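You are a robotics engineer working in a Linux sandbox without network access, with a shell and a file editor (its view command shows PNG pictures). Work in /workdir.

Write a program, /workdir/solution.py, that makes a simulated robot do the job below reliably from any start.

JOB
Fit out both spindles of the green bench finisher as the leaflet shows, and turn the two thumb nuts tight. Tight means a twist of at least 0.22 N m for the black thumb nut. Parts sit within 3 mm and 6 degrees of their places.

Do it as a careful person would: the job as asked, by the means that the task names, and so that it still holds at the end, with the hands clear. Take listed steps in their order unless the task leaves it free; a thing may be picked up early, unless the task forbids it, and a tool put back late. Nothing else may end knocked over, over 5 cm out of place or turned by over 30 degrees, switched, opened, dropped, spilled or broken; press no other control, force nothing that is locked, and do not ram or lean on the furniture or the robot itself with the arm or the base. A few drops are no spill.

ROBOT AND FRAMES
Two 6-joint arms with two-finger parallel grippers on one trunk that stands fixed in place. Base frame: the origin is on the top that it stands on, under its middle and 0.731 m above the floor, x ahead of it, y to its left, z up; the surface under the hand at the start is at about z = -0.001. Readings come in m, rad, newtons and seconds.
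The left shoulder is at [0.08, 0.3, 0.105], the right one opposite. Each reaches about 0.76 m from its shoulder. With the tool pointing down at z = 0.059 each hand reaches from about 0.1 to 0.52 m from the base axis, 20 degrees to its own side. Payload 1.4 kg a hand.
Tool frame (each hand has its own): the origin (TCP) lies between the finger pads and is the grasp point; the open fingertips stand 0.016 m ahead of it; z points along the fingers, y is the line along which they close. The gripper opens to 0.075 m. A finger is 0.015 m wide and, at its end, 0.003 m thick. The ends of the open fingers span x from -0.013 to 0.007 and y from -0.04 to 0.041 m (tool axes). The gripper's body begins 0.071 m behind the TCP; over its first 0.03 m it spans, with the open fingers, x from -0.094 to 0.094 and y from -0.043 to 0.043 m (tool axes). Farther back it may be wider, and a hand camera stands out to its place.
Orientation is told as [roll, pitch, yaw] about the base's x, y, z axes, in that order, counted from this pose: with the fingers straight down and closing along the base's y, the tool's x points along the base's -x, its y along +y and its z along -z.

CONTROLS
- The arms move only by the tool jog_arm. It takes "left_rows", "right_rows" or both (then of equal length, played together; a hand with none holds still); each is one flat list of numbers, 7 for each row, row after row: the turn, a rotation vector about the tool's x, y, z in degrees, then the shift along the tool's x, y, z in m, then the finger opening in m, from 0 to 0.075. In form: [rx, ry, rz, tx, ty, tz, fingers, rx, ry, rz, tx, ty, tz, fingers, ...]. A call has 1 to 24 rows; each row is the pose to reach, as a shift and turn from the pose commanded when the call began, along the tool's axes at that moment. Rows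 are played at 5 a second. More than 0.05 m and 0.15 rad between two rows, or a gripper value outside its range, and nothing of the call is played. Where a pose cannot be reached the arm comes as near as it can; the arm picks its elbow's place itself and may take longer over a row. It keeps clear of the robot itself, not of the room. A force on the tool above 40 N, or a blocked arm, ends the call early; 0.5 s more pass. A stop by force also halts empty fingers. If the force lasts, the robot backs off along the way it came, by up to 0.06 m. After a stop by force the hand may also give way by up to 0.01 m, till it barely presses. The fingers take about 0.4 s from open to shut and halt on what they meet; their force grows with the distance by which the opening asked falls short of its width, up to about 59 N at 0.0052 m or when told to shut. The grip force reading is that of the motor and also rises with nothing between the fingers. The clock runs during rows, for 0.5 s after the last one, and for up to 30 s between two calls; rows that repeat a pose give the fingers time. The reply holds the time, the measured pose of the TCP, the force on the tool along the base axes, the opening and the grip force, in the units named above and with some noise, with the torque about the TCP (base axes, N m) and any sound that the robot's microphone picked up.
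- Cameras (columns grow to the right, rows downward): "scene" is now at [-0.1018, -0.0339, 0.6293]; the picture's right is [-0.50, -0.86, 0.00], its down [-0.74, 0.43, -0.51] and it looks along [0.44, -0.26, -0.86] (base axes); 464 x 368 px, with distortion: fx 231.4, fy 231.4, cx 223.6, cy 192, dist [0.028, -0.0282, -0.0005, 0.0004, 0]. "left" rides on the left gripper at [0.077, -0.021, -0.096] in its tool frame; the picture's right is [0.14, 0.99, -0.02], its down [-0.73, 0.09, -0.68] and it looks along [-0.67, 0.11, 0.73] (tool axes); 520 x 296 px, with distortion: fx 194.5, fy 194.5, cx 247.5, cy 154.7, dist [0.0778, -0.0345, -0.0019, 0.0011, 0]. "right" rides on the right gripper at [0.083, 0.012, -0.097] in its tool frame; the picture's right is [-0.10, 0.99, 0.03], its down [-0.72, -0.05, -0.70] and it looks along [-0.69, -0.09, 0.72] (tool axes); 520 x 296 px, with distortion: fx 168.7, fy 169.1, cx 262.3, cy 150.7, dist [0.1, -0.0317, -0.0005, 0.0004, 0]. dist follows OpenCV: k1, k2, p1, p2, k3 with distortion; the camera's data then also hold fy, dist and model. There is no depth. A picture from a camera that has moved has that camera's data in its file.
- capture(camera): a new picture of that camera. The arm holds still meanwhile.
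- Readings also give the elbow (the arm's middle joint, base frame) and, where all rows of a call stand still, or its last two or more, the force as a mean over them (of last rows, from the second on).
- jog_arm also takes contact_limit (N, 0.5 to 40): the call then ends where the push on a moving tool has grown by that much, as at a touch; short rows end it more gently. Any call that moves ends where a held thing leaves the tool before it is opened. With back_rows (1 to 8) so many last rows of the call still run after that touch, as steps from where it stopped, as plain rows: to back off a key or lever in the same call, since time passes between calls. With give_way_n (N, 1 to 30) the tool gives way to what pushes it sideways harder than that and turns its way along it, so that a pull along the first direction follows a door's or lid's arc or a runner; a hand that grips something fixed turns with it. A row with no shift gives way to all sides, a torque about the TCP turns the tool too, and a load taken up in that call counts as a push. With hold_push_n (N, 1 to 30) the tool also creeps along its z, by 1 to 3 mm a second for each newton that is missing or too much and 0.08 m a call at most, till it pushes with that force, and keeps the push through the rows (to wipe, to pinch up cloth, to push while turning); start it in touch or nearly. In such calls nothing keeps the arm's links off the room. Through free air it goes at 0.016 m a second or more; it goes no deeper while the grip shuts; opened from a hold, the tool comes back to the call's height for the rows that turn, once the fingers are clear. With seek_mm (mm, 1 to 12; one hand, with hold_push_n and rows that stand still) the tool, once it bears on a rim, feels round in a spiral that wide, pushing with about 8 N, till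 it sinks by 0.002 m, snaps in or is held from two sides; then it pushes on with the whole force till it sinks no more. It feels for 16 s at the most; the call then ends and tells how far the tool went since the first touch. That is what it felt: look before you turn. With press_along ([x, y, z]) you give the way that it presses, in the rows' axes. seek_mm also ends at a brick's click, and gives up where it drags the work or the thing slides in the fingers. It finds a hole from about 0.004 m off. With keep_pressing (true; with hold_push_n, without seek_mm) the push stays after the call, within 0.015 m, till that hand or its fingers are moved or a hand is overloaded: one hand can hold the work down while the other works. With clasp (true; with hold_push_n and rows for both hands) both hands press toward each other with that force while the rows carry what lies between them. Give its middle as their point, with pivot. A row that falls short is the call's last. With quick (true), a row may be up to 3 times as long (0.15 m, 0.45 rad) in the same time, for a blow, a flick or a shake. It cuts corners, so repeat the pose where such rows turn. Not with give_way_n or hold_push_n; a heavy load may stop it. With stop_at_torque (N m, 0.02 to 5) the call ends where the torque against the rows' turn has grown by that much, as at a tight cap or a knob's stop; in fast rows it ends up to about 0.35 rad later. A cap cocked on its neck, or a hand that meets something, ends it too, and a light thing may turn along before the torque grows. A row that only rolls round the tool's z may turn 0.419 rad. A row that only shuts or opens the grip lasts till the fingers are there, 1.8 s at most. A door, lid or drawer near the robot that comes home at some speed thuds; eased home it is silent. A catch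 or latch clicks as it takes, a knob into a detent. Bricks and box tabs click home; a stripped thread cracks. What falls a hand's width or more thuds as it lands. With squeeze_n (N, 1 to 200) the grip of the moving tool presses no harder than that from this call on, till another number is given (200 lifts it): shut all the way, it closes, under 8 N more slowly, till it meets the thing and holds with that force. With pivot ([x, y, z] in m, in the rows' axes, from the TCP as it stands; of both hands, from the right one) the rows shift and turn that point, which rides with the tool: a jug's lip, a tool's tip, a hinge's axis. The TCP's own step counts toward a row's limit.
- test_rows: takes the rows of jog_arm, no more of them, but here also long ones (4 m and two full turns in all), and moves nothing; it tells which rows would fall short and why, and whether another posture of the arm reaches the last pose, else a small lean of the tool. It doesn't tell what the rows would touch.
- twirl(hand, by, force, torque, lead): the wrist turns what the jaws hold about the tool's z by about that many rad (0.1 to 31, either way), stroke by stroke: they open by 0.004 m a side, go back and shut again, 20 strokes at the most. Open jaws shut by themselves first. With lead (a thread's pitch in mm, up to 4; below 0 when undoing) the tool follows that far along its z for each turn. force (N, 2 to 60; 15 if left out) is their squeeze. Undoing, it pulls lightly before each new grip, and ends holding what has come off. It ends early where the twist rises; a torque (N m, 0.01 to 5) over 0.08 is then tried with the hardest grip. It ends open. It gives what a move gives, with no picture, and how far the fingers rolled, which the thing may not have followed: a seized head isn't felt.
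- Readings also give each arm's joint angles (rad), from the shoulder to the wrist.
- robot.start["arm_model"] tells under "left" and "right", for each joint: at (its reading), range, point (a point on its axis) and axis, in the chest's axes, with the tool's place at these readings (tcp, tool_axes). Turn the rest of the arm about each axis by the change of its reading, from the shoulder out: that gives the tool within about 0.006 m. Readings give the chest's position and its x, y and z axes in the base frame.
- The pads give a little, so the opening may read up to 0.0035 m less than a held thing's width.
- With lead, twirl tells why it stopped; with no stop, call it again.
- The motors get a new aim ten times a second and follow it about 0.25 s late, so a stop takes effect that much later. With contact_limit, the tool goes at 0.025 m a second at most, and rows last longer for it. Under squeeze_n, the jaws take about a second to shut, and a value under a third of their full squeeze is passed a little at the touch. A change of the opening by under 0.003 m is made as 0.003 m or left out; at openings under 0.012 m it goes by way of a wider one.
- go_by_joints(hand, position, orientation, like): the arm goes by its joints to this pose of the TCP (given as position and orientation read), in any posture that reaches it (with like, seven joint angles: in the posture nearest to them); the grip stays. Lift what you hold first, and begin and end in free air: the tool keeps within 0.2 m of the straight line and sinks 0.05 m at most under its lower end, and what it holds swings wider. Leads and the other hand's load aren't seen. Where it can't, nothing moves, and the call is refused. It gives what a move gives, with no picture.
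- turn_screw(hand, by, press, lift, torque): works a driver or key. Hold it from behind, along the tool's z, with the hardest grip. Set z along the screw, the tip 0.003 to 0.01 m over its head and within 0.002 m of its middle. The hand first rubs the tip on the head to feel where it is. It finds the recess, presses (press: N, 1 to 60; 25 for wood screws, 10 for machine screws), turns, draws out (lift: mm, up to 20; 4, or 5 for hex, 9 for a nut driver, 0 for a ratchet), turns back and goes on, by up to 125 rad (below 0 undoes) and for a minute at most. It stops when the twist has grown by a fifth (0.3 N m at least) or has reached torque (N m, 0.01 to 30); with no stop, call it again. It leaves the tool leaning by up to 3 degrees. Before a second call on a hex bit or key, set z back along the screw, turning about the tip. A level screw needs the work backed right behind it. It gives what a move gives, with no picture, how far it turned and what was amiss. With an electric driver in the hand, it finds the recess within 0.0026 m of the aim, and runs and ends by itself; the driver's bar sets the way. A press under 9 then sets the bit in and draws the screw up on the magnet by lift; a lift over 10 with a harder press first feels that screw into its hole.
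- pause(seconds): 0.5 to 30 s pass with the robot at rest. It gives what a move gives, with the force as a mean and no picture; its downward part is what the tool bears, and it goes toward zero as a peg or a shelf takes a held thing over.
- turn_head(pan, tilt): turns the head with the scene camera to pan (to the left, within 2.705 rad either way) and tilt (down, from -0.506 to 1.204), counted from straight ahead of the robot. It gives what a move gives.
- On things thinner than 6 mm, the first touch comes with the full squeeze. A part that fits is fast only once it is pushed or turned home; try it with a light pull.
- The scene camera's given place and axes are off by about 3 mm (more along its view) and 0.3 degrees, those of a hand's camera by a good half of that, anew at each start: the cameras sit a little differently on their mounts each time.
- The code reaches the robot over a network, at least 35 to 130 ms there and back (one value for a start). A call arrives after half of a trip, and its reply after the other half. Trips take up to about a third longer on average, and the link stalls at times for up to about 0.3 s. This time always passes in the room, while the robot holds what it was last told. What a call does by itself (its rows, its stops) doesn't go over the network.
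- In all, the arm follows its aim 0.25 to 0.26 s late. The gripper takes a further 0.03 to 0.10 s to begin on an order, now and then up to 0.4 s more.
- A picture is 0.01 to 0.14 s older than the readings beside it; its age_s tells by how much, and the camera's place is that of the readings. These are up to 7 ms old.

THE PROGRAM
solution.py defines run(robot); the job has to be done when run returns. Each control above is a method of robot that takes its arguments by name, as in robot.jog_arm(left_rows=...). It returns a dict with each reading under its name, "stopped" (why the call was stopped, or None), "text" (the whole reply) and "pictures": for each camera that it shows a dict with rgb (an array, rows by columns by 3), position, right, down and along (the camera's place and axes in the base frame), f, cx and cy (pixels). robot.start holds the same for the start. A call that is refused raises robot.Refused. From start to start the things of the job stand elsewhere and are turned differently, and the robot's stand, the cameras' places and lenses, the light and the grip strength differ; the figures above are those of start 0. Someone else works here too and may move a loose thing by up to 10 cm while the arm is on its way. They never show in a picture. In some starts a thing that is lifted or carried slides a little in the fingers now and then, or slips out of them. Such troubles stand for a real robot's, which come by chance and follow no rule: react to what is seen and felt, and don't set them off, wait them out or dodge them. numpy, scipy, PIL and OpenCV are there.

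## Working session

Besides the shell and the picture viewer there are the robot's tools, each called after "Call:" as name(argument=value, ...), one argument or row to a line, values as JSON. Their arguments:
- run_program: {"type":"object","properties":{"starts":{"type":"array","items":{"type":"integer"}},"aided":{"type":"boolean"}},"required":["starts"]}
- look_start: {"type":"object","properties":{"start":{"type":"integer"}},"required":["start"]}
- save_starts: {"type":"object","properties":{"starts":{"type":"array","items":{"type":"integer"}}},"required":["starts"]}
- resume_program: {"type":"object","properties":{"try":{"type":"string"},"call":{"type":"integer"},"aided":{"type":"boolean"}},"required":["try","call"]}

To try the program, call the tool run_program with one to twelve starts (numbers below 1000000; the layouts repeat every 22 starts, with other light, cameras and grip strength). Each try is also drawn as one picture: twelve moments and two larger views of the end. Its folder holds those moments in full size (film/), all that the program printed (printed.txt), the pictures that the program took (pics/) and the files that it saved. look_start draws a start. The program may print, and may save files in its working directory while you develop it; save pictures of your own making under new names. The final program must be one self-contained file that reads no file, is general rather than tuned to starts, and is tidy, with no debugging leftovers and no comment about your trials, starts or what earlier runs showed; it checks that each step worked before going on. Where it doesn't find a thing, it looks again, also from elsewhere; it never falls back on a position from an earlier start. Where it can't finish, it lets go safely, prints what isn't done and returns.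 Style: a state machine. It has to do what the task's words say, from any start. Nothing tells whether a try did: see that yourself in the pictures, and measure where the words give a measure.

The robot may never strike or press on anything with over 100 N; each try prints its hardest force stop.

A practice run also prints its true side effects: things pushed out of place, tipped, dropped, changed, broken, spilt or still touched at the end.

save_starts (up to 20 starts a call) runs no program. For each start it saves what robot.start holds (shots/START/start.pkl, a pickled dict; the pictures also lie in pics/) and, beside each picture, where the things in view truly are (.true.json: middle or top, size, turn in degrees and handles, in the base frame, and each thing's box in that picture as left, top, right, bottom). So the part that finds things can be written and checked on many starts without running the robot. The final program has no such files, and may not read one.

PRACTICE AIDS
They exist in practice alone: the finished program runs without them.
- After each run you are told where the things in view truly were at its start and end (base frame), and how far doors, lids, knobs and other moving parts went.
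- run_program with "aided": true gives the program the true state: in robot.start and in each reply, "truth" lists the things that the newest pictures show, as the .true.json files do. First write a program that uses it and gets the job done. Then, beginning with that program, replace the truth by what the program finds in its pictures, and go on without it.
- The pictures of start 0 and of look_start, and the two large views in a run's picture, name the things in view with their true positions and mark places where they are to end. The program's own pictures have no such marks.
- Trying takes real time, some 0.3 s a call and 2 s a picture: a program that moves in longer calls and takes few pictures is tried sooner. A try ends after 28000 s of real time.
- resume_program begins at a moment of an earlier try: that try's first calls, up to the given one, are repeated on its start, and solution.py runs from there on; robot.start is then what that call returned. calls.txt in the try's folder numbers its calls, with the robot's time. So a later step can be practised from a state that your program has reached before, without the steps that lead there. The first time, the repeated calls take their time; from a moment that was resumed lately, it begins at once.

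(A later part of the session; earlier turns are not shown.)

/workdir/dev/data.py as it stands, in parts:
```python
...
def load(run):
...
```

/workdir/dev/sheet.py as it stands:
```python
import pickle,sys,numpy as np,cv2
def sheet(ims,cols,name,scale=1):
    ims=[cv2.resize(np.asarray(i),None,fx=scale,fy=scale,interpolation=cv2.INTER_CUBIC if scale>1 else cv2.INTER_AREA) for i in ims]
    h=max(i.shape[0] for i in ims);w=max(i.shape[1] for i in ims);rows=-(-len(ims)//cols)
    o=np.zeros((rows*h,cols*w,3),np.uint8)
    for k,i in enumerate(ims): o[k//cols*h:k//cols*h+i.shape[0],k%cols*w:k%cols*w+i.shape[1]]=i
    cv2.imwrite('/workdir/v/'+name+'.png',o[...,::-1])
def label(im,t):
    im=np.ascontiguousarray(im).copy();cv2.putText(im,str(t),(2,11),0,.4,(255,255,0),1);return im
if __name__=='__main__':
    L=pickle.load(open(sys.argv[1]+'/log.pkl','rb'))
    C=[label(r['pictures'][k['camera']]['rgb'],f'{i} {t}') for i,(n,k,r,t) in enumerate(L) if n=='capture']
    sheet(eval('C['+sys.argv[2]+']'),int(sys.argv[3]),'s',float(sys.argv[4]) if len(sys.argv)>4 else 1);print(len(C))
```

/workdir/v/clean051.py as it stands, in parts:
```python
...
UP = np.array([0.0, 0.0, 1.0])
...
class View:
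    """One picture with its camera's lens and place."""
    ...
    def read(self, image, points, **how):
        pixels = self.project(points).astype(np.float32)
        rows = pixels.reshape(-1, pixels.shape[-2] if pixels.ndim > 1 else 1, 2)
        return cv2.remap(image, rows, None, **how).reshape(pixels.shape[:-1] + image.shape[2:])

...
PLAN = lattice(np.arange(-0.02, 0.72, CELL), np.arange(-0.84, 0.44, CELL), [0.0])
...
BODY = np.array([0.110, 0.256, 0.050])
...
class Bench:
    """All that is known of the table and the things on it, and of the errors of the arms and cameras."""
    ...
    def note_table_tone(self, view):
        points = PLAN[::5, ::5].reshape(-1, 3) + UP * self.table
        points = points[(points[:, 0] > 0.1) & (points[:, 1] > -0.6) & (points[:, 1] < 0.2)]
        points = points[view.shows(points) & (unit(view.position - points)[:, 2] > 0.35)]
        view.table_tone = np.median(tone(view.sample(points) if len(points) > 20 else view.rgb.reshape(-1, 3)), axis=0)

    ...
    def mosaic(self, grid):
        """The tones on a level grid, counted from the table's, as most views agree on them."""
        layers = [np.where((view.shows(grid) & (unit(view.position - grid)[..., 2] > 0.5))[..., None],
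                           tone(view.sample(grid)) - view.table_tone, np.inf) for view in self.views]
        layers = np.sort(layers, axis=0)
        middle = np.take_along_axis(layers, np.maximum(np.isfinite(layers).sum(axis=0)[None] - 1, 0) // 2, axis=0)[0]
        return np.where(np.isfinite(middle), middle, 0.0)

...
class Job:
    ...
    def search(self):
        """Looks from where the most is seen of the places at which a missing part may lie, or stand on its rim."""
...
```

```bash
cd /workdir; sed -n 274,497p src/e_job.py
```

```text
        arm, bench, planner = self.arm, self.bench, self.planner
        places = lattice(np.arange(-1.4, 1.5, 0.15), [0.2, 0.28, 0.36, 0.42, 0.48]).reshape(-1, 2)
        options = arm.chain.posture([[*place, height, way * heading, lean, 0] for place in places for way in (-1, 1)
                                     for height, heading, lean in ((0.26, 2.2, -0.65), (0.16, 2.2, -0.4), (0.14, 1.4, -0.1))])
        options = options[arm.chain.slack(options) > 0.04]
        options = options[planner.clearance(arm, options, planner.obstacles(arm), WIDE) > 0.02]
        view, eyes, sights = self.look(arm.hand, WIDE), [], []
        for q in options:
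            view.position, view.axes = arm.rig.camera(np.array([q, 0 * q]), arm.rig.errors)
            rays = unit(view.position - points)
            lines = points + rays * np.arange(0, 0.2, 0.015)[:, None, None]
            hidden = np.min([box.distance(lines) for box in (bench.body(), bench.leaflet, bench.rack)], axis=(0, 1)) < 0.008
            sights.append(view.shows(points[:, None] + 0.025 * spokes(4)).all(axis=1) * ~hidden * rays[:, 2] ** 3)
            eyes.append(view.position)
        return options, np.array(eyes), np.array(sights)

    def look_from(self, q):
        """Takes in a picture from this posture, and returns it with all that is known covered.

        The longer a search has lasted, the more a faint sight of a missing part counts.
        """
        bench = self.bench
        self.planner.travel(self.arm, q)
        self.arm.grip(WIDE)
        view = self.look(self.arm.hand)
        for part in bench.absorb(view):
            if part.kind in self.missing:
                part.vote([(part.kind, bench.top(part), 0.07 * self.searches)])
        bench.mask(view, BODY[2])
        for kind, top, verdicts in bench.detect(view, BODY[2]):
            DEBUG("  on top?", kind.name, verdicts[kind][0], top * 1e3)
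            if kind in self.missing and verdicts[kind][0] > 0.45 and all(norm(bench.top(p) - top) > 0.02 for p in bench.loose()):
                bench.parts.append(Part(top, kind, BODY[2]))
        bench.mask(view)
        for part in bench.loose(belief=1.5):
            view.cover(bench.locate(part, spokes(16) * (part.kind.radius + 0.002) + UP * [[[0]], [[part.kind.height]]]))
        return view

    def find_fallen(self, view, kind, leads, area=True):
        """Looks for a part on its rim, away from all that is known and from where two of these leads came to nothing."""
        bench, floor = self.bench, PLAN + UP * self.bench.table
        taken = self.planner.obstacles(self.arm) + [Post(self.arm.chain.base, 0.07), Post(UP, 0.075)]
        free = np.min([obstacle.distance(floor) for obstacle in taken], axis=0) > 0.005
        free &= np.minimum(bench.rack.distance(floor), bench.leaflet.distance(floor + UP * 0.05)) > 0.025
        free &= sum(area_round(place, 0.015) for other, place in leads if other == kind) < 2
        return find_on_rim(view, area & free & (PLAN[..., 0] > 0.03) & (PLAN[..., 1] < 0.3), kind, bench.table, bench.scale)

    def search(self):
        """Looks from where the most is seen of the places at which a missing part may lie, or stand on its rim."""
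        self.searches += 1
        self.sought.update(self.missing)
        if self.searches > 20:
            return self.give_up(f"no {self.steps_left[0][0].name} is to be found")
        self.change_arm(self.strategist.fitter)
        bench = self.bench
        options, _, sights = self.outlooks(SEARCHED + np.outer(bench.body().distance(SEARCHED) < 0, UP * 0.065))
        best = np.argmax(sights @ self.suspicion)
        self.suspicion *= 1 - 0.95 * sights[best] ** 0.5
        view = self.look_from(options[best])
        bench.absorb(self.look("scene"))
        for kind in self.missing:
            score, place, _ = self.find_fallen(view, kind, self.leads)
            DEBUG("  rim?", kind.name, score, place * 1e3, np.degrees(_), keep('rim', view, kind, place, _, score, bench.table, bench.scale))
            if score > max(0.4 - 0.015 * self.searches, 0.27):
                self.leads.append((kind, place))
                return self.examine
        return self.choose

    def examine(self):
        """Looks from close above at what seemed to be a missing part on its rim."""
        kind, place = self.leads[-1]
        options, eyes, sights = self.outlooks(place[None])
        view = self.look_from(options[np.argmax((sights[:, 0] ** 2 + 0.01) / norm(eyes - place, axis=1))])
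        score, place, yaw = self.find_fallen(view, kind, self.leads[:-1], area_round(place, 0.025))
        DEBUG("  rim", kind.name, score, place * 1e3, np.degrees(yaw), keep('rimspot', view, kind, place, yaw, score, self.bench.table, self.bench.scale))
        if score > 0.3:
            part = Fallen(kind, place, yaw, score)
            if kind.grip == kind.radius and self.strategist.plan_shift(part).room < 0.001:
                part = Cornered(kind, place, score)
            self.bench.fallen.append(part)
        return self.choose

    def to_topple(self):
        """The missing parts that stand on their rims; a doubtful one counts only after a longer search."""
        bench = self.bench
        bench.fallen = sorted((p for p in bench.fallen if p.present and p.flat in self.missing), key=lambda p: -p.score)
        return [part for part in bench.fallen if part.score > 0.55 - 0.025 * self.searches]

    def choose(self):
        if self.slack_nut is not None:
            return self.run_nut_down
        if self.to_feel:
            return self.feel_spindle
        if not self.steps_left:
            return self.finish
        kind, side = self.steps_left[0]
        parts = self.bench.loose(kind)[:sum(other == kind for other, _ in self.steps_left)]
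        first = self.to_topple() + [part for part in self.bench.loose() if part in self.to_shift]
        if not first and (not parts or self.searches < 3 and self.missing):
            return self.search
        self.grasp = self.strategist.plan_shift(first[0]) if first else self.strategist.plan_fetch(parts, side)
        DEBUG("plan", self.grasp.part.kind.name, self.grasp.part.pose[:2] * 1e3, self.grasp.arm.hand, self.grasp.lean, self.grasp.room * 1e3)
        if self.grasp.room < -0.01:
            raise self.write_off(self.grasp.part, "is out of reach")
        self.change_arm(self.grasp.arm)
        return self.pick if self.arm.surveyed else self.survey

    def change_arm(self, arm):
        if arm is not self.arm:
            self.planner.travel(self.arm, self.arm.rest)
            self.arm, arm.aim_known = arm, False

    # -------- picking up and setting down

    def spot(self, part):
        """Takes a picture and tells where the part's top lies as seen from here."""
        bench, view = self.bench, self.look(self.arm.hand)
        misses = part.misses
        if unit(view.position - bench.top(part))[2] > 0.65:
            bench.absorb(view)
        bench.mask(view, part.floor)
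        top = bench.top(part)
        seen, score = find_close(view, top, part.kind, bench.scale, 0.02, [0.0])
        DEBUG("  spot", score, (seen - top) * 1e3)
        if score > 0.65:
            part.misses = 0
        elif part.misses > misses or (
                score < 0.38 and find_on_rim(view, area_round(top, 0.025), part.kind, bench.table, bench.scale)[0] > 0.45):
            raise self.write_off(part, "does not lie where it seemed to")
        ray = unit(seen - view.position)
        return seen + ray * ((top - seen) @ ray) if score > 0.3 + 15 * norm(seen - top) else top

    def holds(self):
        kind = self.arm.load.kind
        return -0.004 < 2 * kind.grip * self.bench.scale - self.arm.width < kind.give

    def check_grip(self):
        if not self.holds():
            raise Trouble(f"the {self.arm.load.kind.name} is not in the fingers")

    def let_go(self):
        self.arm.grip(max(2 * self.arm.load.kind.grip * self.bench.scale, self.arm.width) + 0.013)
        self.arm.load = None

    def back_out(self):
        """Takes the hand out of a tight place by the way that was planned for it."""
        arm, way_out, self.way_out = self.arm, self.way_out, []
        rest = [q for q in way_out if arm.rig.pose(q)[0][2] > arm.pose()[0][2]]
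        if rest:
            arm.follow(rest)

    def pick(self):
        grasp, arm, part, kind = self.grasp, self.arm, self.grasp.part, self.grasp.part.kind

        def at(distances):
            return self.strategist.grasp_path(grasp, top, distances)

        self.picks += 1
        if self.picks > 60:
            return self.give_up("the parts keep getting away")
        top, on_rim = self.bench.top(part), isinstance(part, Fallen)
        self.strategist.tried.append(grasp)
        self.planner.travel(arm, at(APPROACH[-1]), min(WIDE, grasp.opening + 2 * max(grasp.room, 0)))
        top = top if on_rim else self.spot(part)
        room = self.planner.clearance(arm, at(APPROACH), self.planner.obstacles(arm, [part]), grasp.opening).min()
        if part.kind != kind or room < min(grasp.room, 0.005) - 0.007:
            return self.choose
        self.way_out, near = at(APPROACH), kind.wall + 0.01
        spare = np.clip(room - 0.0065, 0, 0.02 if on_rim else 0.008 if kind.grip == kind.radius else 0)
        arm.follow(at(np.linspace(APPROACH[-1], near, 5)), grasp.opening + spare)
        arm.settle(at(near))
        arm.follow(at(np.linspace(near, 0.0, 5)))
        stretched = arm.q[ELBOW] < 0.6
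        if arm.pose()[0][2] > arm.rig.pose(at(0.0))[0][2] + (0.02 if stretched else 0.008):
            raise self.write_off(part, "is not free for the fingers")
        arm.settle(at(0.0), tries=5 if on_rim else 3 if stretched else 2)
        arm.grip(0.0, squeeze_n=kind.squeeze)
        position, turn = arm.pose()
        arm.load = Load(kind, (top - position) @ turn * [1, 0, 1], unit(UP @ turn * [1, 0, 1]))
        DEBUG("  grip", arm.width * 1e3, 2 * kind.grip * self.bench.scale * 1e3, (position - arm.rig.pose(at(0.0))[0]) * 1e3)
        part.present = False
        self.check_grip()
        self.leads = []
        self.back_out()
        self.check_grip()
        return self.carry if grasp.direct else self.set_down

    def set_down(self):
        """Leaves the load at a free place. One that is held by its faces topples there, and is then looked for."""
        arm, load = self.arm, self.arm.load
        grasp = self.strategist.free_spot(arm, self.grasp.part)
        held = load.top - load.axis * pinch_depth(load.kind, self.bench.scale)
        place = self.bench.top(grasp.part) - UP * pinch_depth(grasp.part.kind, self.bench.scale)

        def at(distances):
            return arm.reach(held, place + grasp.offsets(distances), grasp.turn)

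        self.planner.travel(arm, at(APPROACH[-1]))
        self.check_grip()
        self.way_out = at(APPROACH)
        arm.follow(at([0.055, 0.04, 0.028, 0.018, 0.01, 0.005, 0.001]))
        arm.settle(at(0.001), tries=2)
        self.check_grip()
        self.let_go()
        if isinstance(grasp.part, Fallen):
            self.lose(place)
        else:
            self.bench.parts.append(grasp.part)
        self.back_out()
        return self.choose

    # -------- putting a part on its spindle

    def inspect_load(self):
        """Measures where the held part lies in the level hand; one that has slid far, or tilted, has to be taken anew.

        A nut's knob lies deeper when it is upside down, which is likelier for a nut that had to be searched for.
        """
        arm, kind = self.arm, self.arm.load.kind
        view, (position, turn) = self.look(arm.hand), arm.pose()
        view.free[:] = 1
        expected = arm.place_of(arm.load.top)
        top, score = find_close(view, expected, kind, self.bench.scale, 0.02, np.arange(-0.01, 0.0061, 0.002))
        DEBUG("  load", score, arm.load.top * 1e3, (top - position) @ turn * 1e3, overlay(self, view, top, [(top, arm.load.kind.face * self.bench.scale)], arm.load.kind.name, 45, 2))
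```

```bash
cd /workdir; cat src/b_parts.py; cat dev/t84.py; cat mk.sh
```

```text
def trace(view, points, normals, tangents, reach):
    """Where the sharpest edge lies along each normal, and how clearly it runs along the tangent (0 to 1)."""
    steps = np.linspace(-reach, reach, 17)
    colours = view.sample(points[:, None] + normals[:, None] * steps[:, None])
    slope = norm(ndimage.gaussian_filter1d(colours, 1.2, axis=1, order=1, mode="nearest"), axis=2)
    rows, peak = np.arange(len(points)), slope[:, 1:-1].argmax(axis=1) + 1
    before, at, after = (slope[rows, peak + k] for k in (-1, 0, 1))
    offset = steps[peak] + reach / 8 * np.clip(0.5 * (after - before) / np.maximum(2 * at - before - after, 1e-6), -1, 1)
    edge, step = points + normals * offset[:, None], 0.7 * view.grain(points[0])
    near = view.sample(edge + step * np.array([normals, -normals, tangents, -tangents]))
    across, along = np.sum((near[::2] - near[1::2]) ** 2, axis=2)
    noise = 0.08 * (near.mean(axis=(0, 2)) + 20)
    return offset, view.shows(edge) * np.maximum(across - along, 0) / (across + along + noise ** 2)


def fit_outline(view, points, normals, rounds=(2.5, 1.5)):
    """The level shift that lays an outline on the picture's edges, and how well each point then fits."""
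    shift, grain = np.zeros(3), view.grain(points[0])
    terms = np.column_stack([normals[:, :2], np.ones(len(points))])
    for reach in rounds:
        offset, distinct = trace(view, points + shift, normals, np.cross(UP, normals), reach * max(grain, 0.0012))
        step = np.zeros(3)
        for width in (2.0, 1.0, 0.6, 0.4, 0.4):
            weight = distinct / (1 + ((terms @ step - offset) / (width * grain)) ** 2)
            step = np.linalg.solve(terms.T * weight @ terms + np.diag([0.1, 0.1, 2.0]), terms.T * weight @ offset)
        shift[:2] += step[:2]
    step[2] = np.clip(step[2], -0.4 * grain, 0.4 * grain)
    return shift, distinct * np.exp(-((terms @ step - offset) / (0.4 * grain + 0.0005)) ** 2)


def fit_rings(view, centre, radii, rounds=(2.5, 1.5)):
    """The middle of concentric level circles near `centre`, and how well each circle shows."""
    normals = np.tile(spokes(40), (len(radii), 1))
    points = centre + normals * np.repeat(radii, 40)[:, None]
    shift, fit = fit_outline(view, points, normals, rounds)
    shown = view.shows(points + shift).reshape(-1, 40).sum(axis=1)
    return centre + shift, fit.reshape(-1, 40).sum(axis=1) / np.maximum(shown, 20)


def tone(colours):
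    """Colours as brightness, red against green, and yellow against blue, on a log scale."""
    return np.log(colours + 12.0) @ np.array([[1 / 3, 1, 0.5], [1 / 3, -1, 0.5], [1 / 3, 0, -1]], np.float32)


# ---------------------------------------------------------------- the parts

# Sizes in m, before the common scale of the set. `face` is the radius of the top face that shows round the
# hole, `grip` the radius and `wall` the height of what the fingers can hold, `tread` the width of the outer rim.
# The tones are counted from the tone of the table round the part: of the top face and of the side (or the
# bristles), each as (lowest, highest), and of the rim where it faces up. A `squeeze` in N may narrow it by `give`.
Kind = namedtuple("Kind", "name radius height hole face grip wall tread top side rim squeeze give", defaults=[35, 0.0055])
WOOD = ((-0.05, 0.2, 0.35), (0.45, 0.42, 0.68))
RUBBER = ((-0.65, 0.02, 0.02), (-0.1, 0.12, 0.18))
FLANGE = Kind("flange", 0.019, 0.010, 0.0062, 0.019, 0.019, 0.010, 0.010,
              ((-0.12, 0.0, 0.02), (0.55, 0.12, 0.2)), ((-0.5, -0.02, 0.0), (0.3, 0.1, 0.15)), (0.05, 0.06, 0.1))
SPACER = Kind("spacer", 0.0125, 0.015, 0.0062, 0.0125, 0.0125, 0.015, 0.015,
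              ((-0.4, -0.45, -0.8), (0.3, -0.08, -0.27)), ((-1.4, -0.6, -0.9), (0.1, -0.05, -0.15)), (-0.25, -0.35, -0.6))
RED_DRUM = Kind("red drum", 0.026, 0.032, 0.0062, 0.025, 0.026, 0.032, 0.032,
                RUBBER, ((-1.4, 0.25, 0.1), (-0.1, 0.9, 0.6)), (-0.25, 0.85, 0.4), 18, 0.012)
YELLOW_DRUM = Kind("yellow drum", 0.021, 0.028, 0.0062, 0.0195, 0.021, 0.028, 0.028,
                   RUBBER, ((-0.9, 0.1, 0.4), (0.3, 0.35, 1.4)), (-0.2, 0.25, 1.25), 18, 0.012)
BRASS_DISC = Kind("brass disc", 0.0215, 0.016, 0.0062, 0.0215, 0.0215, 0.016, 0.016,
                  ((-0.7, 0.05, 0.6), (0.5, 0.4, 1.7)), ((-1.2, 0.12, 0.6), (0.3, 0.38, 1.7)), (-0.7, 0.3, 1.05))
BLACK_BRUSH = Kind("black brush", 0.040, 0.036, 0.0062, 0.018, 0.018, 0.013, 0.014,
                   WOOD, ((-1.6, 0.0, -0.02), (-0.5, 0.13, 0.12)), (-1.1, 0.06, 0.05))
BROWN_BRUSH = Kind("brown brush", 0.040, 0.036, 0.0062, 0.018, 0.018, 0.013, 0.014,
                   WOOD, ((-1.2, 0.25, 0.3), (-0.3, 0.47, 0.55)), (-0.75, 0.33, 0.33))
MOP = Kind("mop", 0.027, 0.020, 0.0062, 0.027, 0.027, 0.020, 0.020,
           ((0.4, 0.02, 0.0), (1.1, 0.11, 0.16)), ((-0.3, 0.0, 0.0), (1.0, 0.11, 0.2)), (0.6, 0.07, 0.12), 12, 0.012)
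NUT = Kind("thumb nut", 0.017, 0.018, 0.005, 0.017, 0.017, 0.018, 0.012,
           ((-1.0, 0.0, -0.03), (-0.2, 0.11, 0.1)), ((-1.7, -0.06, -0.06), (-0.45, 0.07, 0.08)), (-0.78, 0.06, 0.06))
KINDS = (FLANGE, SPACER, RED_DRUM, YELLOW_DRUM, BRASS_DISC, BLACK_BRUSH, BROWN_BRUSH, MOP, NUT)
GREY = (FLANGE, BLACK_BRUSH, NUT)

# The leaflet's steps: a part and its spindle (0 is the left one, for sanding; 1 the right one, for polishing).
SIDES = ("left", "right")
STEPS = ((FLANGE, 0), (FLANGE, 1), (BLACK_BRUSH, 1), (RED_DRUM, 0), (MOP, 1), (SPACER, 0), (SPACER, 1),
         (YELLOW_DRUM, 0), (BROWN_BRUSH, 1), (SPACER, 0), (BRASS_DISC, 0), (FLANGE, 0), (FLANGE, 1),
         (NUT, 0), (NUT, 1))

CELL = 0.002
PLAN = lattice(np.arange(-0.02, 0.72, CELL), np.arange(-0.84, 0.44, CELL), [0.0])


def area_round(place, radius):
    return norm((PLAN - place)[..., :2], axis=2) < radius


def tone_at(view, points):
    """The middle tone at those points that a view shows, counted from the table's."""
    shown = view.shows(points)
    return np.median(tone(view.sample(points[shown])), axis=0) - view.table_tone if shown.sum() > 2 else np.full(3, np.nan)


def tone_misfit(seen, bounds):
    return np.nansum(((seen - np.clip(seen, *bounds)) / [0.25, 0.1, 0.15]) ** 2)


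def face_ring(top, kind, scale, share=0.5):
    """Points on a top face, at this share of the way from its hole to its edge."""
    return top + spokes(32) * (kind.hole + share * (kind.face - kind.hole)) * scale


def shows_green(view, top, kind, scale):
    """Tells whether the finisher's green shows where a part's top face would hide it."""
    points = face_ring(top, kind, scale, 0.8)
    redness = (tone(view.sample(points)) - view.table_tone - kind.top[0])[:, 1]
    return np.mean(view.shows(points) & (redness < -0.085)) > 0.33


def tone_match(view, top, kind, scale):
    """How well the colours round `top` suit a kind of part, from 0 to 1."""
    ways = spokes(32)
    around = tone_at(view, top + (ways * (kind.radius + 0.012) - UP * kind.height / 2) * scale)
    light = np.clip(np.nan_to_num(around), -0.6, 0.3) * [1, 0, 0]
    misfit = tone_misfit(tone_at(view, face_ring(top, kind, scale)) - light, kind.top)
    if kind.grip < kind.radius:
        misfit += tone_misfit(tone_at(view, top + (ways * 0.77 * kind.radius - UP * kind.wall) * scale) - light, kind.side)
    else:
        rim = top + ways[np.argsort(ways @ (top - view.position))[:10]] * (kind.radius - 0.0008) * scale
        sight = view.position - rim[0]
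        wall_pixels = kind.height * (sight @ unit(rim[0] - top)) / sight[2] / view.grain(top)
        wall = [tone_at(view, rim - UP * share * kind.height * scale) - light for share in (0.0, 0.4)]
        misfit += np.clip(wall_pixels / 4, 0.05, 1) * min(12, *(tone_misfit(seen, kind.side) for seen in wall))
    return np.exp(-0.5 * misfit)


def ring_finder(view, grid, usable):
    """A function that scores, for a radius, how well a ring of edges runs round each point of a level grid."""
    cell = norm(grid[1, 0] - grid[0, 0])
    flat = cv2.GaussianBlur(np.log(view.sample(grid) + 15), (0, 0), 0.8)
    across, along = cv2.Sobel(flat, -1, 1, 0) / 8, cv2.Sobel(flat, -1, 0, 1) / 8
    a, b, c = (across * across).mean(axis=2), (along * along).mean(axis=2), (across * along).mean(axis=2)
    straight, slanted = (usable * field / (a + b + 0.02 ** 2) for field in (a - b, 2 * c))

    def ring(radius):
        radius = radius / cell
        y, x = np.mgrid[-int(radius + 3):int(radius + 4), -int(radius + 3):int(radius + 4)]
        weight = np.exp(-0.5 * ((np.hypot(x, y) - radius) / 0.7) ** 2)
        kernel = weight / weight.sum() * np.exp(2j * np.arctan2(y, x))
        return cv2.filter2D(straight, -1, kernel.real.copy()) + cv2.filter2D(slanted, -1, kernel.imag.copy())

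    return ring


def ring_candidates(view, grid, usable, scale):
    """Places on a level grid that have two concentric rings of edges round them."""
    ring = ring_finder(view, grid, usable)
    hole = np.maximum(ring(0.0048 * scale), ring(0.0063 * scale))
    rim = np.max([ring(radius * scale) for radius in np.arange(0.0125, 0.03, 0.0015)], axis=0)
    score = np.maximum(hole, 0) * rim * usable
    return grid[(score == ndimage.maximum_filter(score, 13)) & (score > 0.12)]


def find_close(view, top, kind, scale, reach, rises):
    """Finds a part's top face near `top` in a close view, at one of some levels; returns its middle and a score."""
    steps = np.arange(-1, 1, 0.0006 / (kind.face * scale + reach + 0.003)) * (kind.face * scale + reach + 0.003)
    grid = top + lattice(steps, steps, [0.0])
    ring, near = ring_finder(view, grid, view.shows(grid)), norm(grid - top, axis=2) < reach
    best = (top, -1.0)
    for rise in rises:
        zoom = scale * (view.position[2] - top[2]) / (view.position[2] - top[2] - rise)
        score = near * (0.35 * ring(kind.hole * zoom) + 0.65 * ring(kind.face * zoom)) - 5 * abs(rise)
        if score.max() > best[1]:
            peak = tuple(slice(max(k - 1, 0), k + 2) for k in np.unravel_index(score.argmax(), score.shape))
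            weight = np.maximum(score[peak] - 0.7 * score.max(), 1e-9)
            best = view.slide(np.tensordot(weight, grid[peak]) / weight.sum(), top[2] + rise), score.max()
    return best


def judge(view, point, table, scale):
    """For each kind of part that may lie on the line of sight through `point`: its score and its top's middle."""
    verdicts = {}
    for kind in KINDS:
        top = view.slide(point, table + kind.height * scale)
        if tone_match(view, top, kind, scale) > 0.05:
            top, (hole, face) = fit_rings(view, top, np.array([kind.hole, kind.face]) * scale)
            verdicts[kind] = (hole ** 0.35 * face ** 0.65 * tone_match(view, top, kind, scale), top)
    return verdicts


def tread_outline(view, centres, yaws, kind, scale, share=1.0):
    """Points round the treads of parts on their rims, whose axes point toward `yaws`: six for each side."""
    square = spokes(24) @ rot(2, 5 * np.pi / 24)
    across, along, _ = share * square.T / np.abs(square).max(axis=1)
    local = np.column_stack([across * kind.radius, np.sqrt(1 - across ** 2) * kind.radius, along * kind.tread / 2])
    axes = rot(2, yaws)[..., 0]
    aside = unit(np.cross(axes, view.position - centres))
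    return centres[..., None, :] + scale * local @ np.stack([aside, np.cross(aside, axes), axes], axis=-2)


def find_on_rim(view, area, kind, table, scale):
    """Where in an area of the PLAN a part of this kind most likely stands on its rim: a score, its middle and its yaw.

    The tread's outline is fitted to the clearest blobs of its tone. Grey treads are told from shadows by their hue.
    """
    grid = PLAN + UP * (table + kind.radius * scale)
    contrast = np.multiply(kind.rim, [0.01 if kind in GREY else 1, 1, 1])
    bounds = kind.rim + np.outer([-1, 1], [0.3, 0.03, 0.06] + np.abs(kind.rim) * [0.1, 0.4, 0.4])
    like = cv2.GaussianBlur(tone(view.rgb) @ unit(contrast), (0, 0), 0.6)
    slope = np.dstack(np.gradient(like)[::-1])
    slope *= view.free[..., None] / np.hypot(norm(slope, axis=2, keepdims=True), 0.06 * norm(contrast) + 0.015)
    plan = view.read(like, grid + UP * 0.7 * kind.radius, interpolation=cv2.INTER_LINEAR, borderMode=cv2.BORDER_REPLICATE)
    blob = -ndimage.gaussian_laplace(plan, 0.4 * np.sqrt(kind.radius * kind.tread) / CELL)
    peaks = (blob == ndimage.maximum_filter(blob, 7)) & area & view.shows(grid) & (unit(view.position - grid)[..., 2] > 0.6)
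    trials = lattice(*[np.arange(-0.009, 0.0091, 0.0012)] * 2, np.arange(0, np.pi, 0.13)).reshape(-1, 3)
    found = [(0.0, grid[0, 0], 0.0)]
    for peak in grid[peaks][np.argsort(-blob[peaks])[:12]]:
        outlines = tread_outline(view, peak + trials * [1, 1, 0], trials[:, 2], kind, scale)
        pixels = view.project(outlines)
        tangents = unit(np.roll(pixels, 1, axis=1) - np.roll(pixels, -1, axis=1))
        rise = (view.read(slope, outlines, interpolation=cv2.INTER_LINEAR) @ [1, 1j]) * (tangents @ [1, -1j])
        sides = np.maximum(rise.imag - 0.5 * np.abs(rise.real), -0.2).reshape(-1, 4, 6).mean(axis=2)
        fit = 0.7 * sides.mean(axis=1) + 0.3 * sides.min(axis=1)
        centre, yaw = peak + trials[fit.argmax()] * [1, 1, 0], trials[fit.argmax(), 2]
        seen = tone_at(view, tread_outline(view, centre, yaw, kind, scale, 0.5))
        found.append((fit.max() * np.exp(-0.5 * tone_misfit(seen, bounds)), centre, yaw))
    return max(found, key=lambda one: one[0])


exec(open('dev/lib.py').read())
import re
P=defaultdict(list);N=defaultdict(list)
def meas(v,top,kind,scale):
    seen,score=find_close(v,top,kind,scale,.006,[0.])
    pts=face_ring(seen,kind,scale,.8)
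    g=np.mean(v.shows(pts)&((tone(v.sample(pts))-v.table_tone-kind.top[0])[:,1]<-.085))
    m=max(min(tone_misfit(tone_at(v,face_ring(seen,kind,scale,sh))+[s,0,0],kind.top) for s in (0,.25)) for sh in (.3,.5))
    return [float(g),float(m),float(m>4.3 or shows_green(v,seen,kind,scale))]
for d in sorted(glob.glob('runs/02[3-8]_start*')+glob.glob('runs/03[6-9]_start*')+glob.glob('runs/04*_start*')):
    try: K=restore(d+'/kept.pkl')
    except Exception as e: continue
    K=[k for k in K if k[0]=='on' and len(k)==7]
    if len(K)>1 and K[0][2]==0 and K[1][2]==1 and not K[1][3]: N[1,0,'flange'].append(meas(K[0][1],K[1][5],FLANGE,K[1][6]))
    for _,v,side,stack,tip,top,scale in K:
            if '041_start4008' in d and side==0 and len(stack)>=4: continue
            ks=[a for a,s in STEPS if s==side]
            kind=ks[len(stack)]
            if '5013' in d and side==0 and len(stack)>=1:
                if len(stack)==1: print('5013',np.round(meas(v,top,kind,scale),2).tolist())
                continue
            P[side,len(stack),kind.name].append(meas(v,top,kind,scale))
            if len(stack)+1<len(ks):
                nx=ks[len(stack)+1]
                t2=top+UP*nx.height*scale if nx!=NUT else top+UP*(TIP*scale+.011-(COLLAR+sum(a.height for a in ks[:-1]))*scale)
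                N[side,len(stack)+1,nx.name].append(meas(v,t2,nx,scale))
for k in sorted(P):
    p=np.array(P[k]);n=np.array(N.get(k,[[0.]*3]))
    print(k,len(p),'pos max',p.max(0).round(2).tolist(),'| neg min',n.min(0).round(2).tolist(),'rejected',n[:,2].mean().round(2))
#!/bin/sh
cd /workdir; if [ -n "$1" ]; then cat src/*.py dev/harness.py dev/$1.py > solution.py; else cat src/*.py | grep -v '^ *DEBUG(' > solution.py; fi; python -m py_compile solution.py
```

View /workdir/runs/051_start7014/pics/008_scene.png

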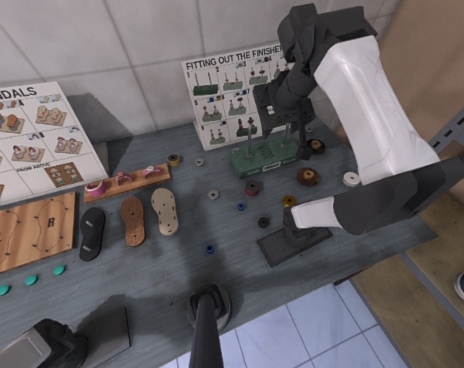

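```bash
cd /workdir; cat dev/lib.py; cat src/a_geometry.py; cat runs/051_start7014/pics/008_scene.json; cat runs/051_start7014/calls.txt
```

```text
import os;os.environ['OMP_NUM_THREADS']=os.environ['OPENBLAS_NUM_THREADS']='1'
import glob
for _f in sorted(glob.glob('/workdir/src/*.py'))+['/workdir/dev/data.py','/workdir/dev/harness.py']: exec(compile(open(_f).read(),_f,'exec'))
exec(open('/workdir/dev/sheet.py').read().split("if __name__")[0])
cv2.setNumThreads(1)
"""Fits out both spindles of the bench finisher as its leaflet shows and turns the thumb nuts tight."""
import contextlib
import itertools
import re
from collections import Counter, defaultdict, namedtuple

import cv2
import numpy as np
from scipy import ndimage
from scipy.spatial.transform import Rotation

# ---------------------------------------------------------------- geometry

DOWN = np.diag([-1.0, 1.0, -1.0])
UP = np.array([0.0, 0.0, 1.0])
norm = np.linalg.norm


def rot(axis, angle):
    """Rotation matrices about a base axis (0, 1, 2), for one angle or many."""
    c, s = np.cos(angle), np.sin(angle)
    i, j = (axis + 1) % 3, (axis + 2) % 3
    m = np.zeros(np.shape(angle) + (3, 3))
    m[..., axis, axis] = 1.0
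    m[..., i, i], m[..., j, j], m[..., i, j], m[..., j, i] = c, c, -s, s
    return m


def euler(angles):
    return rot(2, angles[..., 2]) @ rot(1, angles[..., 1]) @ rot(0, angles[..., 0])


def rotvec(m):
    return Rotation.from_matrix(m).as_rotvec()


def apply(m, v):
    return np.einsum("...ij,...j->...i", m, v)


def unit(v):
    return v / np.maximum(norm(v, axis=-1, keepdims=True), 1e-12)


def spokes(count):
    """Level unit vectors, evenly spread round the compass."""
    return rot(2, np.arange(count) * 2 * np.pi / count)[..., 0]


def lattice(*axes):
    return np.stack(np.meshgrid(*axes, indexing="ij"), axis=-1).squeeze()


def resample(rows, known, wanted):
    return np.column_stack([np.interp(wanted, known, column) for column in rows.T])


def attitude(heading, lean, bank=0.0):
    """Tool axes: the fingers lean by `lean` toward `heading`, and the jaws are off level by `bank`."""
    return rot(2, heading) @ rot(0, bank) @ rot(1, -np.asarray(lean)) @ DOWN


def read_pose(reply, hand):
    return np.array(reply[hand + "_position"], float), euler(np.array(reply[hand + "_orientation"], float)) @ DOWN


class Box(namedtuple("Box", "middle axes half")):
    def distance(self, points):
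        beyond = np.abs((points - self.middle) @ self.axes) - self.half
        return norm(np.maximum(beyond, 0), axis=-1) + np.minimum(beyond.max(axis=-1), 0)

    def cloud(self):
        return self.middle + (lattice(*[np.linspace(-1, 1, 12)] * 3).reshape(-1, 3) * self.half) @ self.axes.T


class Post(namedtuple("Post", "top radius")):
    def distance(self, points):
        aside = np.hypot(points[..., 0] - self.top[0], points[..., 1] - self.top[1]) - self.radius
        above = points[..., 2] - self.top[2]
        return np.hypot(np.maximum(aside, 0), np.maximum(above, 0)) + np.minimum(np.maximum(aside, above), 0)


# ---------------------------------------------------------------- the arm's shape and kinematics

def finger_cloud():
    """Points on the skin of one finger, in tool axes, with its pad at y = 0."""
    depth = [-0.065, -0.05, -0.037, -0.02, 0.0, 0.015]
    back = [-0.095, -0.095, -0.06, -0.042, -0.021, -0.005]
    thick = [0.034, 0.034, 0.024, 0.016, 0.007, 0.003]
    points = []
    for z in np.linspace(-0.065, 0.015, 11):
        far = np.interp(z, depth, back)
        for x in np.linspace(far, 0.008, int((0.008 - far) / 0.012) + 2):
            points += [(x, 0.0, z), (x, np.interp(z, depth, thick), z)]
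    return np.array(points)


FINGER = finger_cloud()
PALM = lattice(np.linspace(-0.095, 0.01, 9), np.linspace(-0.045, 0.045, 8), [-0.06, -0.078, -0.095]).reshape(-1, 3)


def gripper_clouds(opening):
    finger = FINGER + [0, opening / 2, 0]
    return [finger, finger * [1, -1, 1], PALM]


class Chain:
    """Kinematics of one arm as its motors read it. Its angles: azimuth, three pitches, wrist yaw and roll."""

    def __init__(self, start, hand):
        moving = [0, 1, 3, 4, 5, 6]
        model = start["arm_model"][hand]
        chest = np.array(start["chest position"])
        point = np.array(model["point"])[moving] + chest
        axis = np.array(model["axis"])[moving]
        tcp = np.array(model["tcp"]) + chest
        tool = Rotation.from_matrix(np.array(model["tool_axes"]).T).as_matrix()
        plane = rot(2, np.arctan2(-axis[1, 0], axis[1, 1]))
        wrist = point[5] + axis[5] * ((point[4] - point[5]) @ axis[5])
        self.base = np.array([point[0, 0], point[0, 1], point[1, 2]])
        self.offset = (point[1] - self.base) @ plane[:, 0]
        self.links = norm(np.diff([point[1], point[2], point[3], wrist], axis=0), axis=1)
        self.hand = tool.T @ (tcp - wrist)
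        q = self.inverse(tcp, tool)
        pitched = plane @ rot(1, q[1] + q[2] + q[3])
        sign = np.sign(np.sum(axis * [UP, plane[:, 1], plane[:, 1], plane[:, 1], pitched[:, 0], tool[:, 2]], axis=1))
        ends = q + sign * (np.array(model["range"])[moving].T - np.array(model["at"])[moving])
        self.low, self.high = ends.min(axis=0), ends.max(axis=0)

    def skeleton(self, q):
        """Shoulder, elbow, wrist pitch, wrist yaw and TCP points, and the tool's axes."""
        turn = rot(2, q[..., 0])
        points = [self.base + turn[..., 0] * self.offset]
        for k in range(3):
            turn = turn @ rot(1, q[..., k + 1])
            points.append(points[-1] + turn[..., 2] * self.links[k])
        turn = turn @ rot(0, q[..., 4]) @ rot(2, q[..., 5])
        points.append(points[-1] + turn @ self.hand)
        return np.stack(points, axis=-2), turn

    def forward(self, q):
        points, turn = self.skeleton(q)
        return points[..., 4, :], turn

    def inverse(self, position, turn):
        """Elbow-up angles for tool poses; NaN where the arm is too short."""
        wrist = position - turn @ self.hand - self.base
        azimuth = np.arctan2(wrist[..., 1], wrist[..., 0])
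        local = rot(2, -azimuth) @ turn
        pitch = np.arctan2(local[..., 0, 2], local[..., 2, 2]) % (2 * np.pi)
        yaw = -np.arcsin(np.clip(local[..., 1, 2], -1, 1))
        roll = np.arctan2(local[..., 1, 0], local[..., 1, 1])
        upper, fore, neck = self.links
        out = np.hypot(wrist[..., 0], wrist[..., 1]) - self.offset - neck * np.sin(pitch)
        high = wrist[..., 2] - neck * np.cos(pitch)
        cosine = (out ** 2 + high ** 2 - upper ** 2 - fore ** 2) / (2 * upper * fore)
        elbow = np.arccos(np.where(np.abs(cosine) <= 1, cosine, np.nan))
        shoulder = np.arctan2(out, high) - np.arctan2(fore * np.sin(elbow), upper + fore * np.cos(elbow))
        return np.stack([azimuth, shoulder, elbow, pitch - shoulder - elbow, yaw, roll], axis=-1)

    def posture(self, polar):
        """Angles for the TCP's azimuth, distance and height from the arm's foot, and its heading, lean and roll."""
        azimuth, distance, height, heading, lean, roll = np.moveaxis(np.asarray(polar, float), -1, 0)
        position = self.base * [1, 1, 0] + apply(rot(2, azimuth), np.stack([distance, 0 * distance, height], axis=-1))
        return self.inverse(position, euler(np.stack([roll, -lean, azimuth + heading], axis=-1)) @ DOWN)

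    def polar(self, q):
        position, turn = self.forward(q)
        x, y = (position - self.base)[:2]
        roll, pitch, heading = Rotation.from_matrix(rot(2, -np.arctan2(y, x)) @ turn @ DOWN).as_euler("xyz")
        return np.array([np.arctan2(y, x), np.hypot(x, y), position[2], heading, -pitch, roll])

    def slack(self, q):
        """The least distance of the joints from their stops; negative where out of reach."""
        return np.nan_to_num(np.minimum(q - self.low, self.high - q).min(axis=-1), nan=-9.0)


class Rig:
    """An arm with the fitted errors of its readings: where its tool and its camera truly are."""

    # Expected sizes of: joint offsets, sag under weight, backlash, gain, and the poses of base, tool and camera.
    SPREAD = np.array([[0.02, 0.02, 0.04, 0.05, 0.04, 0.04], [1e-6, 0.04, 0.06, 0.08, 0.06, 1e-6],
                       [0.003] + [0.001] * 5, [0.006] * 6, [0.01, 0.004, 0.006, 0.006, 0.02, 0.006],
                       [0.002] * 3 + [0.004] * 3, [0.0008] * 3 + [0.003] * 3])

    def __init__(self, start, hand):
        self.chain = Chain(start, hand)
        view = View(hand, start["pictures"][hand])
        position, turn = read_pose(start, hand)
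        self.eye, self.eye_axes = turn.T @ (view.position - position), turn.T @ view.axes
        self.errors = np.zeros_like(self.SPREAD)

    def pose(self, q, sense=0.0, errors=None):
        """The true pose of the TCP for read angles; `sense` is the way each joint last moved."""
        offset, sag, backlash, gain, base, tool, _ = np.moveaxis(self.errors if errors is None else errors, -2, 0)
        points, _ = self.chain.skeleton(q)
        lever = ((2 * points[..., 3:4, :] + points[..., 4:, :]) / 3 - points) @ rot(2, q[..., 0])
        lever = lever[..., [0, 0, 1, 2, 3, 3], [0, 0, 0, 0, 1, 1]]
        middle = (self.chain.low + self.chain.high) / 2
        position, turn = self.chain.forward(q + offset + sag * lever + backlash * sense + gain * (q - middle))
        tilt = euler(base[..., 3:])
        position = apply(tilt, position + apply(turn, tool[..., :3]) - self.chain.base)
        return position + self.chain.base + base[..., :3], tilt @ turn @ euler(tool[..., 3:])

    def angles(self, position, turn):
        """The read angles at which the TCP truly has this pose."""
        aim, aim_turn = position, turn
        for _ in range(4):
            got, got_turn = self.pose(self.chain.inverse(aim, aim_turn))
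            aim, aim_turn = aim + position - got, turn @ np.swapaxes(got_turn, -1, -2) @ aim_turn
        return self.chain.inverse(aim, aim_turn)

    def state(self, view, sense):
        turn = view.axes @ self.eye_axes.T
        return np.array([self.chain.inverse(view.position - turn @ self.eye, turn), sense])

    def camera(self, state, errors):
        position, turn = self.pose(state[..., 0, :], state[..., 1, :], errors)
        mount = errors[..., -1, :]
        return position + apply(turn, self.eye + mount[..., :3]), turn @ euler(mount[..., 3:]) @ self.eye_axes


class Mast:
    """The scene camera with the fitted error of its mount."""

    SPREAD = np.array([0.003, 0.003, 0.006, 0.005, 0.005, 0.005])

    def __init__(self):
        self.errors = np.zeros(6)

    @staticmethod
    def state(view, _):
        return np.vstack([view.axes, view.position])

    @staticmethod
    def camera(state, errors):
        axes = state[..., :3, :]
        return state[..., 3, :] + apply(axes, errors[..., :3]), axes @ euler(errors[..., 3:])


# ---------------------------------------------------------------- pictures

class View:
    """One picture with its camera's lens and place."""

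    def __init__(self, camera, picture):
        self.camera = camera
        self.rgb = np.asarray(picture["rgb"])
        self.focal = np.array([picture["f"], picture.get("fy", picture["f"])])
        self.centre = np.array([picture["cx"], picture["cy"]]) - 0.5
        self.dist = np.array(picture.get("dist", np.zeros(5)), float)
        self.axes = Rotation.from_matrix(np.column_stack([picture[k] for k in ("right", "down", "along")])).as_matrix()
        self.position = np.array(picture["position"], float)
        self.state = self.table_tone = None
        self.free = np.ones(self.rgb.shape[:2], np.uint8)
        corner = norm(np.maximum(self.centre, self.rgb.shape[1::-1] - self.centre) / self.focal)
        radii = np.linspace(0, 4, 400)
        bent = self._bend(np.column_stack([radii, 0 * radii]))[:, 0]
        self.widest = radii[np.argmax((bent > 1.3 * corner) | (np.gradient(bent, radii) < 0.3) | (radii > 3.9))]

    def _bend(self, xy):
        k1, k2, p1, p2, k3 = self.dist
        x, y = xy[..., 0], xy[..., 1]
        r2 = x * x + y * y
        gain = 1 + r2 * (k1 + r2 * (k2 + r2 * k3))
        return np.stack([x * gain + 2 * p1 * x * y + p2 * (r2 + 2 * x * x),
                         y * gain + p1 * (r2 + 2 * y * y) + 2 * p2 * x * y], axis=-1)

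    def project(self, points):
        """Pixels of points in the base frame; far outside the picture for points out of sight."""
        local = (points - self.position) @ self.axes
        xy = local[..., :2] / np.maximum(local[..., 2:], 1e-4)
        hidden = np.sum(xy * xy, axis=-1, keepdims=True) > self.widest ** 2
        return np.where(hidden, -1e4, self._bend(np.where(hidden, 0, xy)) * self.focal + self.centre)

    def slide(self, point, level):
        """The point at another level on the same line of sight."""
        return self.position + (point - self.position) * (level - self.position[2]) / (point[2] - self.position[2])

    def grain(self, point):
        """The length that a pixel spans at a point."""
        return max((point - self.position) @ self.axes[:, 2], 0.02) / self.focal[0]

    def cover(self, cloud):
        """Marks what a convex body hides."""
        pixels = self.project(cloud).reshape(-1, 2)
        pixels = pixels[pixels[:, 0] > -5e3].astype(np.int32)
        if len(pixels) > 2:
            cv2.fillConvexPoly(self.free, cv2.convexHull(pixels), 0)

    def read(self, image, points, **how):
        pixels = self.project(points).astype(np.float32)
        rows = pixels.reshape(-1, pixels.shape[-2] if pixels.ndim > 1 else 1, 2)
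        return cv2.remap(image, rows, None, **how).reshape(pixels.shape[:-1] + image.shape[2:])

    def shows(self, points):
        return self.read(self.free, points, interpolation=cv2.INTER_NEAREST) > 0

    def sample(self, points):
        """The picture's colours at points in the base frame."""
        return self.read(self.rgb, points, interpolation=cv2.INTER_CUBIC,
                         borderMode=cv2.BORDER_REPLICATE).astype(np.float32)


{"position": [-0.0946, -0.0318, 0.6354], "right": [-0.4366, -0.8997, 0.0], "down": [-0.7316, 0.355, -0.582], "along": [0.5236, -0.2541, -0.8132], "f": 214.7, "cx": 237.9, "cy": 184.6, "fy": 215.4, "dist": [0.0748, 0.0017, -0.0013, -0.0006, 0], "model": "radial", "age_s": 0.05}1 3.6 s jog_arm
2 6.4 s jog_arm
3 10.3 s jog_arm
4 13.1 s jog_arm
5 14.3 s turn_head
6 14.4 s capture
7 17.9 s turn_head
8 18.0 s capture
9 21.8 s turn_head
10 21.9 s capture
```

```bash
cd /workdir; cat dev/data.py; cat > dev/t90.py <<'EOF'
exec(open('dev/lib.py').read())
import json,re,sys
from PIL import Image
def loadview(p,cam='scene'):
    j=json.load(open(p[:-4]+'.json')); j['rgb']=np.array(Image.open(p).convert('RGB'))
    return View(cam,j)
seen={}
for d in sorted(glob.glob('runs/0[1-9]*_start*')):
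    n=int(d.split('start')[1].split('_')[0])
    ps=[p for p in sorted(glob.glob(d+'/pics/*_scene.png')) if not p.endswith('000_scene.png')]
    if ps: seen[n]=ps[0]
print(len(seen))
for n,p in sorted(seen.items()):
    v=loadview(p); b=Bench({}); b.views=[v]
    area = PLAN[90:310, 60:470]
    b.note_table_tone(v)
    levels = [b.mosaic(area + UP * (b.table + z)) @ [0, -0.75, 0.5] for z in (0.008, BODY[2])]
    g=ndimage.grey_closing(np.minimum(*levels), 7)
    sm=ndimage.uniform_filter(g,(35,90))
    i=np.unravel_index(sm.argmax(),sm.shape)
    m=b.mosaic(area + UP * (b.table + .05))[max(i[0]-15,0):i[0]+15,max(i[1]-40,0):i[1]+40].reshape(-1,3)
    print(n,p[5:8],'table',v.table_tone.round(2),'green %.3f'%sm.max(),np.median(m,axis=0).round(2),area[i][:2].round(2))
EOF
python dev/t90.py > v/t90.txt; sort -k8 -n -t' ' v/t90.txt | head -0; python - <<'EOF'
import re
L=[l for l in open('/workdir/v/t90.txt') if 'green' in l]
L.sort(key=lambda l: float(re.search(r'green (\S+)',l).group(1)))
print(len(L)); print(''.join(L[:14])); print(''.join(L[len(L)//2-1:len(L)//2+1])); print(''.join(L[-4:]))
EOF
```

```text
import pickle,sys,json,time
from scipy.optimize import least_squares
from scipy import ndimage
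np.set_printoptions(precision=1,suppress=True,linewidth=200)
NAMES={'steel flange':'flange','red sanding drum':'red drum','blue spacer':'spacer','yellow sanding drum':'yellow drum','brass burnishing disc':'brass disc','black round brush':'black brush','brown round brush':'brown brush','white felt mop':'mop','black thumb nut':'nut'}
NOM={'flange':(38,10),'red drum':(52,32),'spacer':(25,15),'yellow drum':(42,28),'brass disc':(43,16),'black brush':(80,36),'brown brush':(80,36),'mop':(54,20),'nut':(34,18)}
RUNS=[f'runs/008_start{i}' for i in (21,4,13,14,33,18,12,5)]
def load(run):
    L=pickle.load(open(run+'/log.pkl','rb'));T={}
    for n,k,r,tag in L:
        for t in r.get('truth',[]):
            if t['name'] in NAMES: T[(NAMES[t['name']],)+tuple(t['centre'][:2])]=t
    if not T: return L,[],1,0
    s=sum(t['size'][0] for t in T.values())/sum(NOM[k[0]][0] for k in T)*1e3
    z0=np.mean([[t['centre'][2]-NOM[k[0]][1]*s/2e3,t['foot_top_z'][1]-NOM[k[0]][1]*s/1e3] for k,t in T.items()])
    return L,[(k[0],np.array([k[1],k[2],z0+NOM[k[0]][1]*s/1e3])) for k in T],s,z0
100
7014 051 table [ 4.4 -0.  -0.1] green 0.139 [-0.2 -0.2  0. ] [ 0.4 -0.3]
3003 033 table [ 4.5 -0.1 -0.1] green 0.140 [-0.4 -0.2  0. ] [ 0.4 -0.2]
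3009 035 table [ 4.5  0.  -0. ] green 0.145 [-0.2 -0.2  0. ] [ 0.4 -0.4]
4015 042 table [ 4.5 -0.1 -0.1] green 0.146 [-0.4 -0.2  0. ] [ 0.4 -0.2]
4012 042 table [ 4.4 -0.1 -0.1] green 0.149 [-0.3 -0.2  0.1] [ 0.4 -0.1]
6010 046 table [ 4.5 -0.2 -0.1] green 0.149 [-0.3 -0.2  0.1] [ 0.4 -0.3]
3020 040 table [ 4.6  0.  -0. ] green 0.150 [-0.2 -0.2  0. ] [ 0.4 -0.2]
5020 044 table [ 4.6 -0.  -0. ] green 0.150 [-0.3 -0.2  0.1] [ 0.4 -0.3]
3008 034 table [4.5 0.  0.1] green 0.151 [-0.1 -0.2  0. ] [ 0.3 -0.2]
6009 046 table [ 4.4 -0.1 -0.1] green 0.151 [-0.2 -0.2  0. ] [ 0.4 -0.3]
3024 040 table [ 4.5 -0.  -0.1] green 0.154 [-0.3 -0.2  0. ] [ 0.4 -0.3]
4014 042 table [ 4.5 -0.  -0. ] green 0.154 [-0.4 -0.2  0.1] [ 0.4 -0.3]
6017 047 table [ 4.7 -0.2 -0.1] green 0.155 [-0.3 -0.2  0.1] [ 0.4 -0.2]
6007 046 table [4.4 0.  0. ] green 0.156 [-0.2 -0.2  0. ] [ 0.4 -0.2]

3013 036 table [ 4.5 -0.1 -0.1] green 0.177 [-0.2 -0.2  0.1] [ 0.4 -0.3]
3004 039 table [ 4.4  0.  -0. ] green 0.180 [-0.2 -0.2  0. ] [ 0.4 -0.1]

5019 044 table [ 4.5 -0.1 -0.2] green 0.236 [-0.3 -0.2  0.1] [ 0.4 -0.3]
6005 046 table [ 4.4 -0.1 -0. ] green 0.241 [-0.3 -0.2  0.1] [ 0.4 -0.3]
5021 044 table [ 4.3 -0.1 -0. ] green 0.246 [-0.3 -0.3  0.1] [ 0.4 -0.4]
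3002 038 table [ 4.4 -0.1 -0. ] green 0.262 [-0.2 -0.3  0.1] [ 0.4 -0.3]
```

Call:
save_starts(
  starts=[7014,7015],
)

```text
shots/7014: start.pkl, pics/000_scene.true.json, pics/000_right.true.json, pics/000_left.true.json
shots/7015: start.pkl, pics/000_scene.true.json, pics/000_right.true.json, pics/000_left.true.json
```

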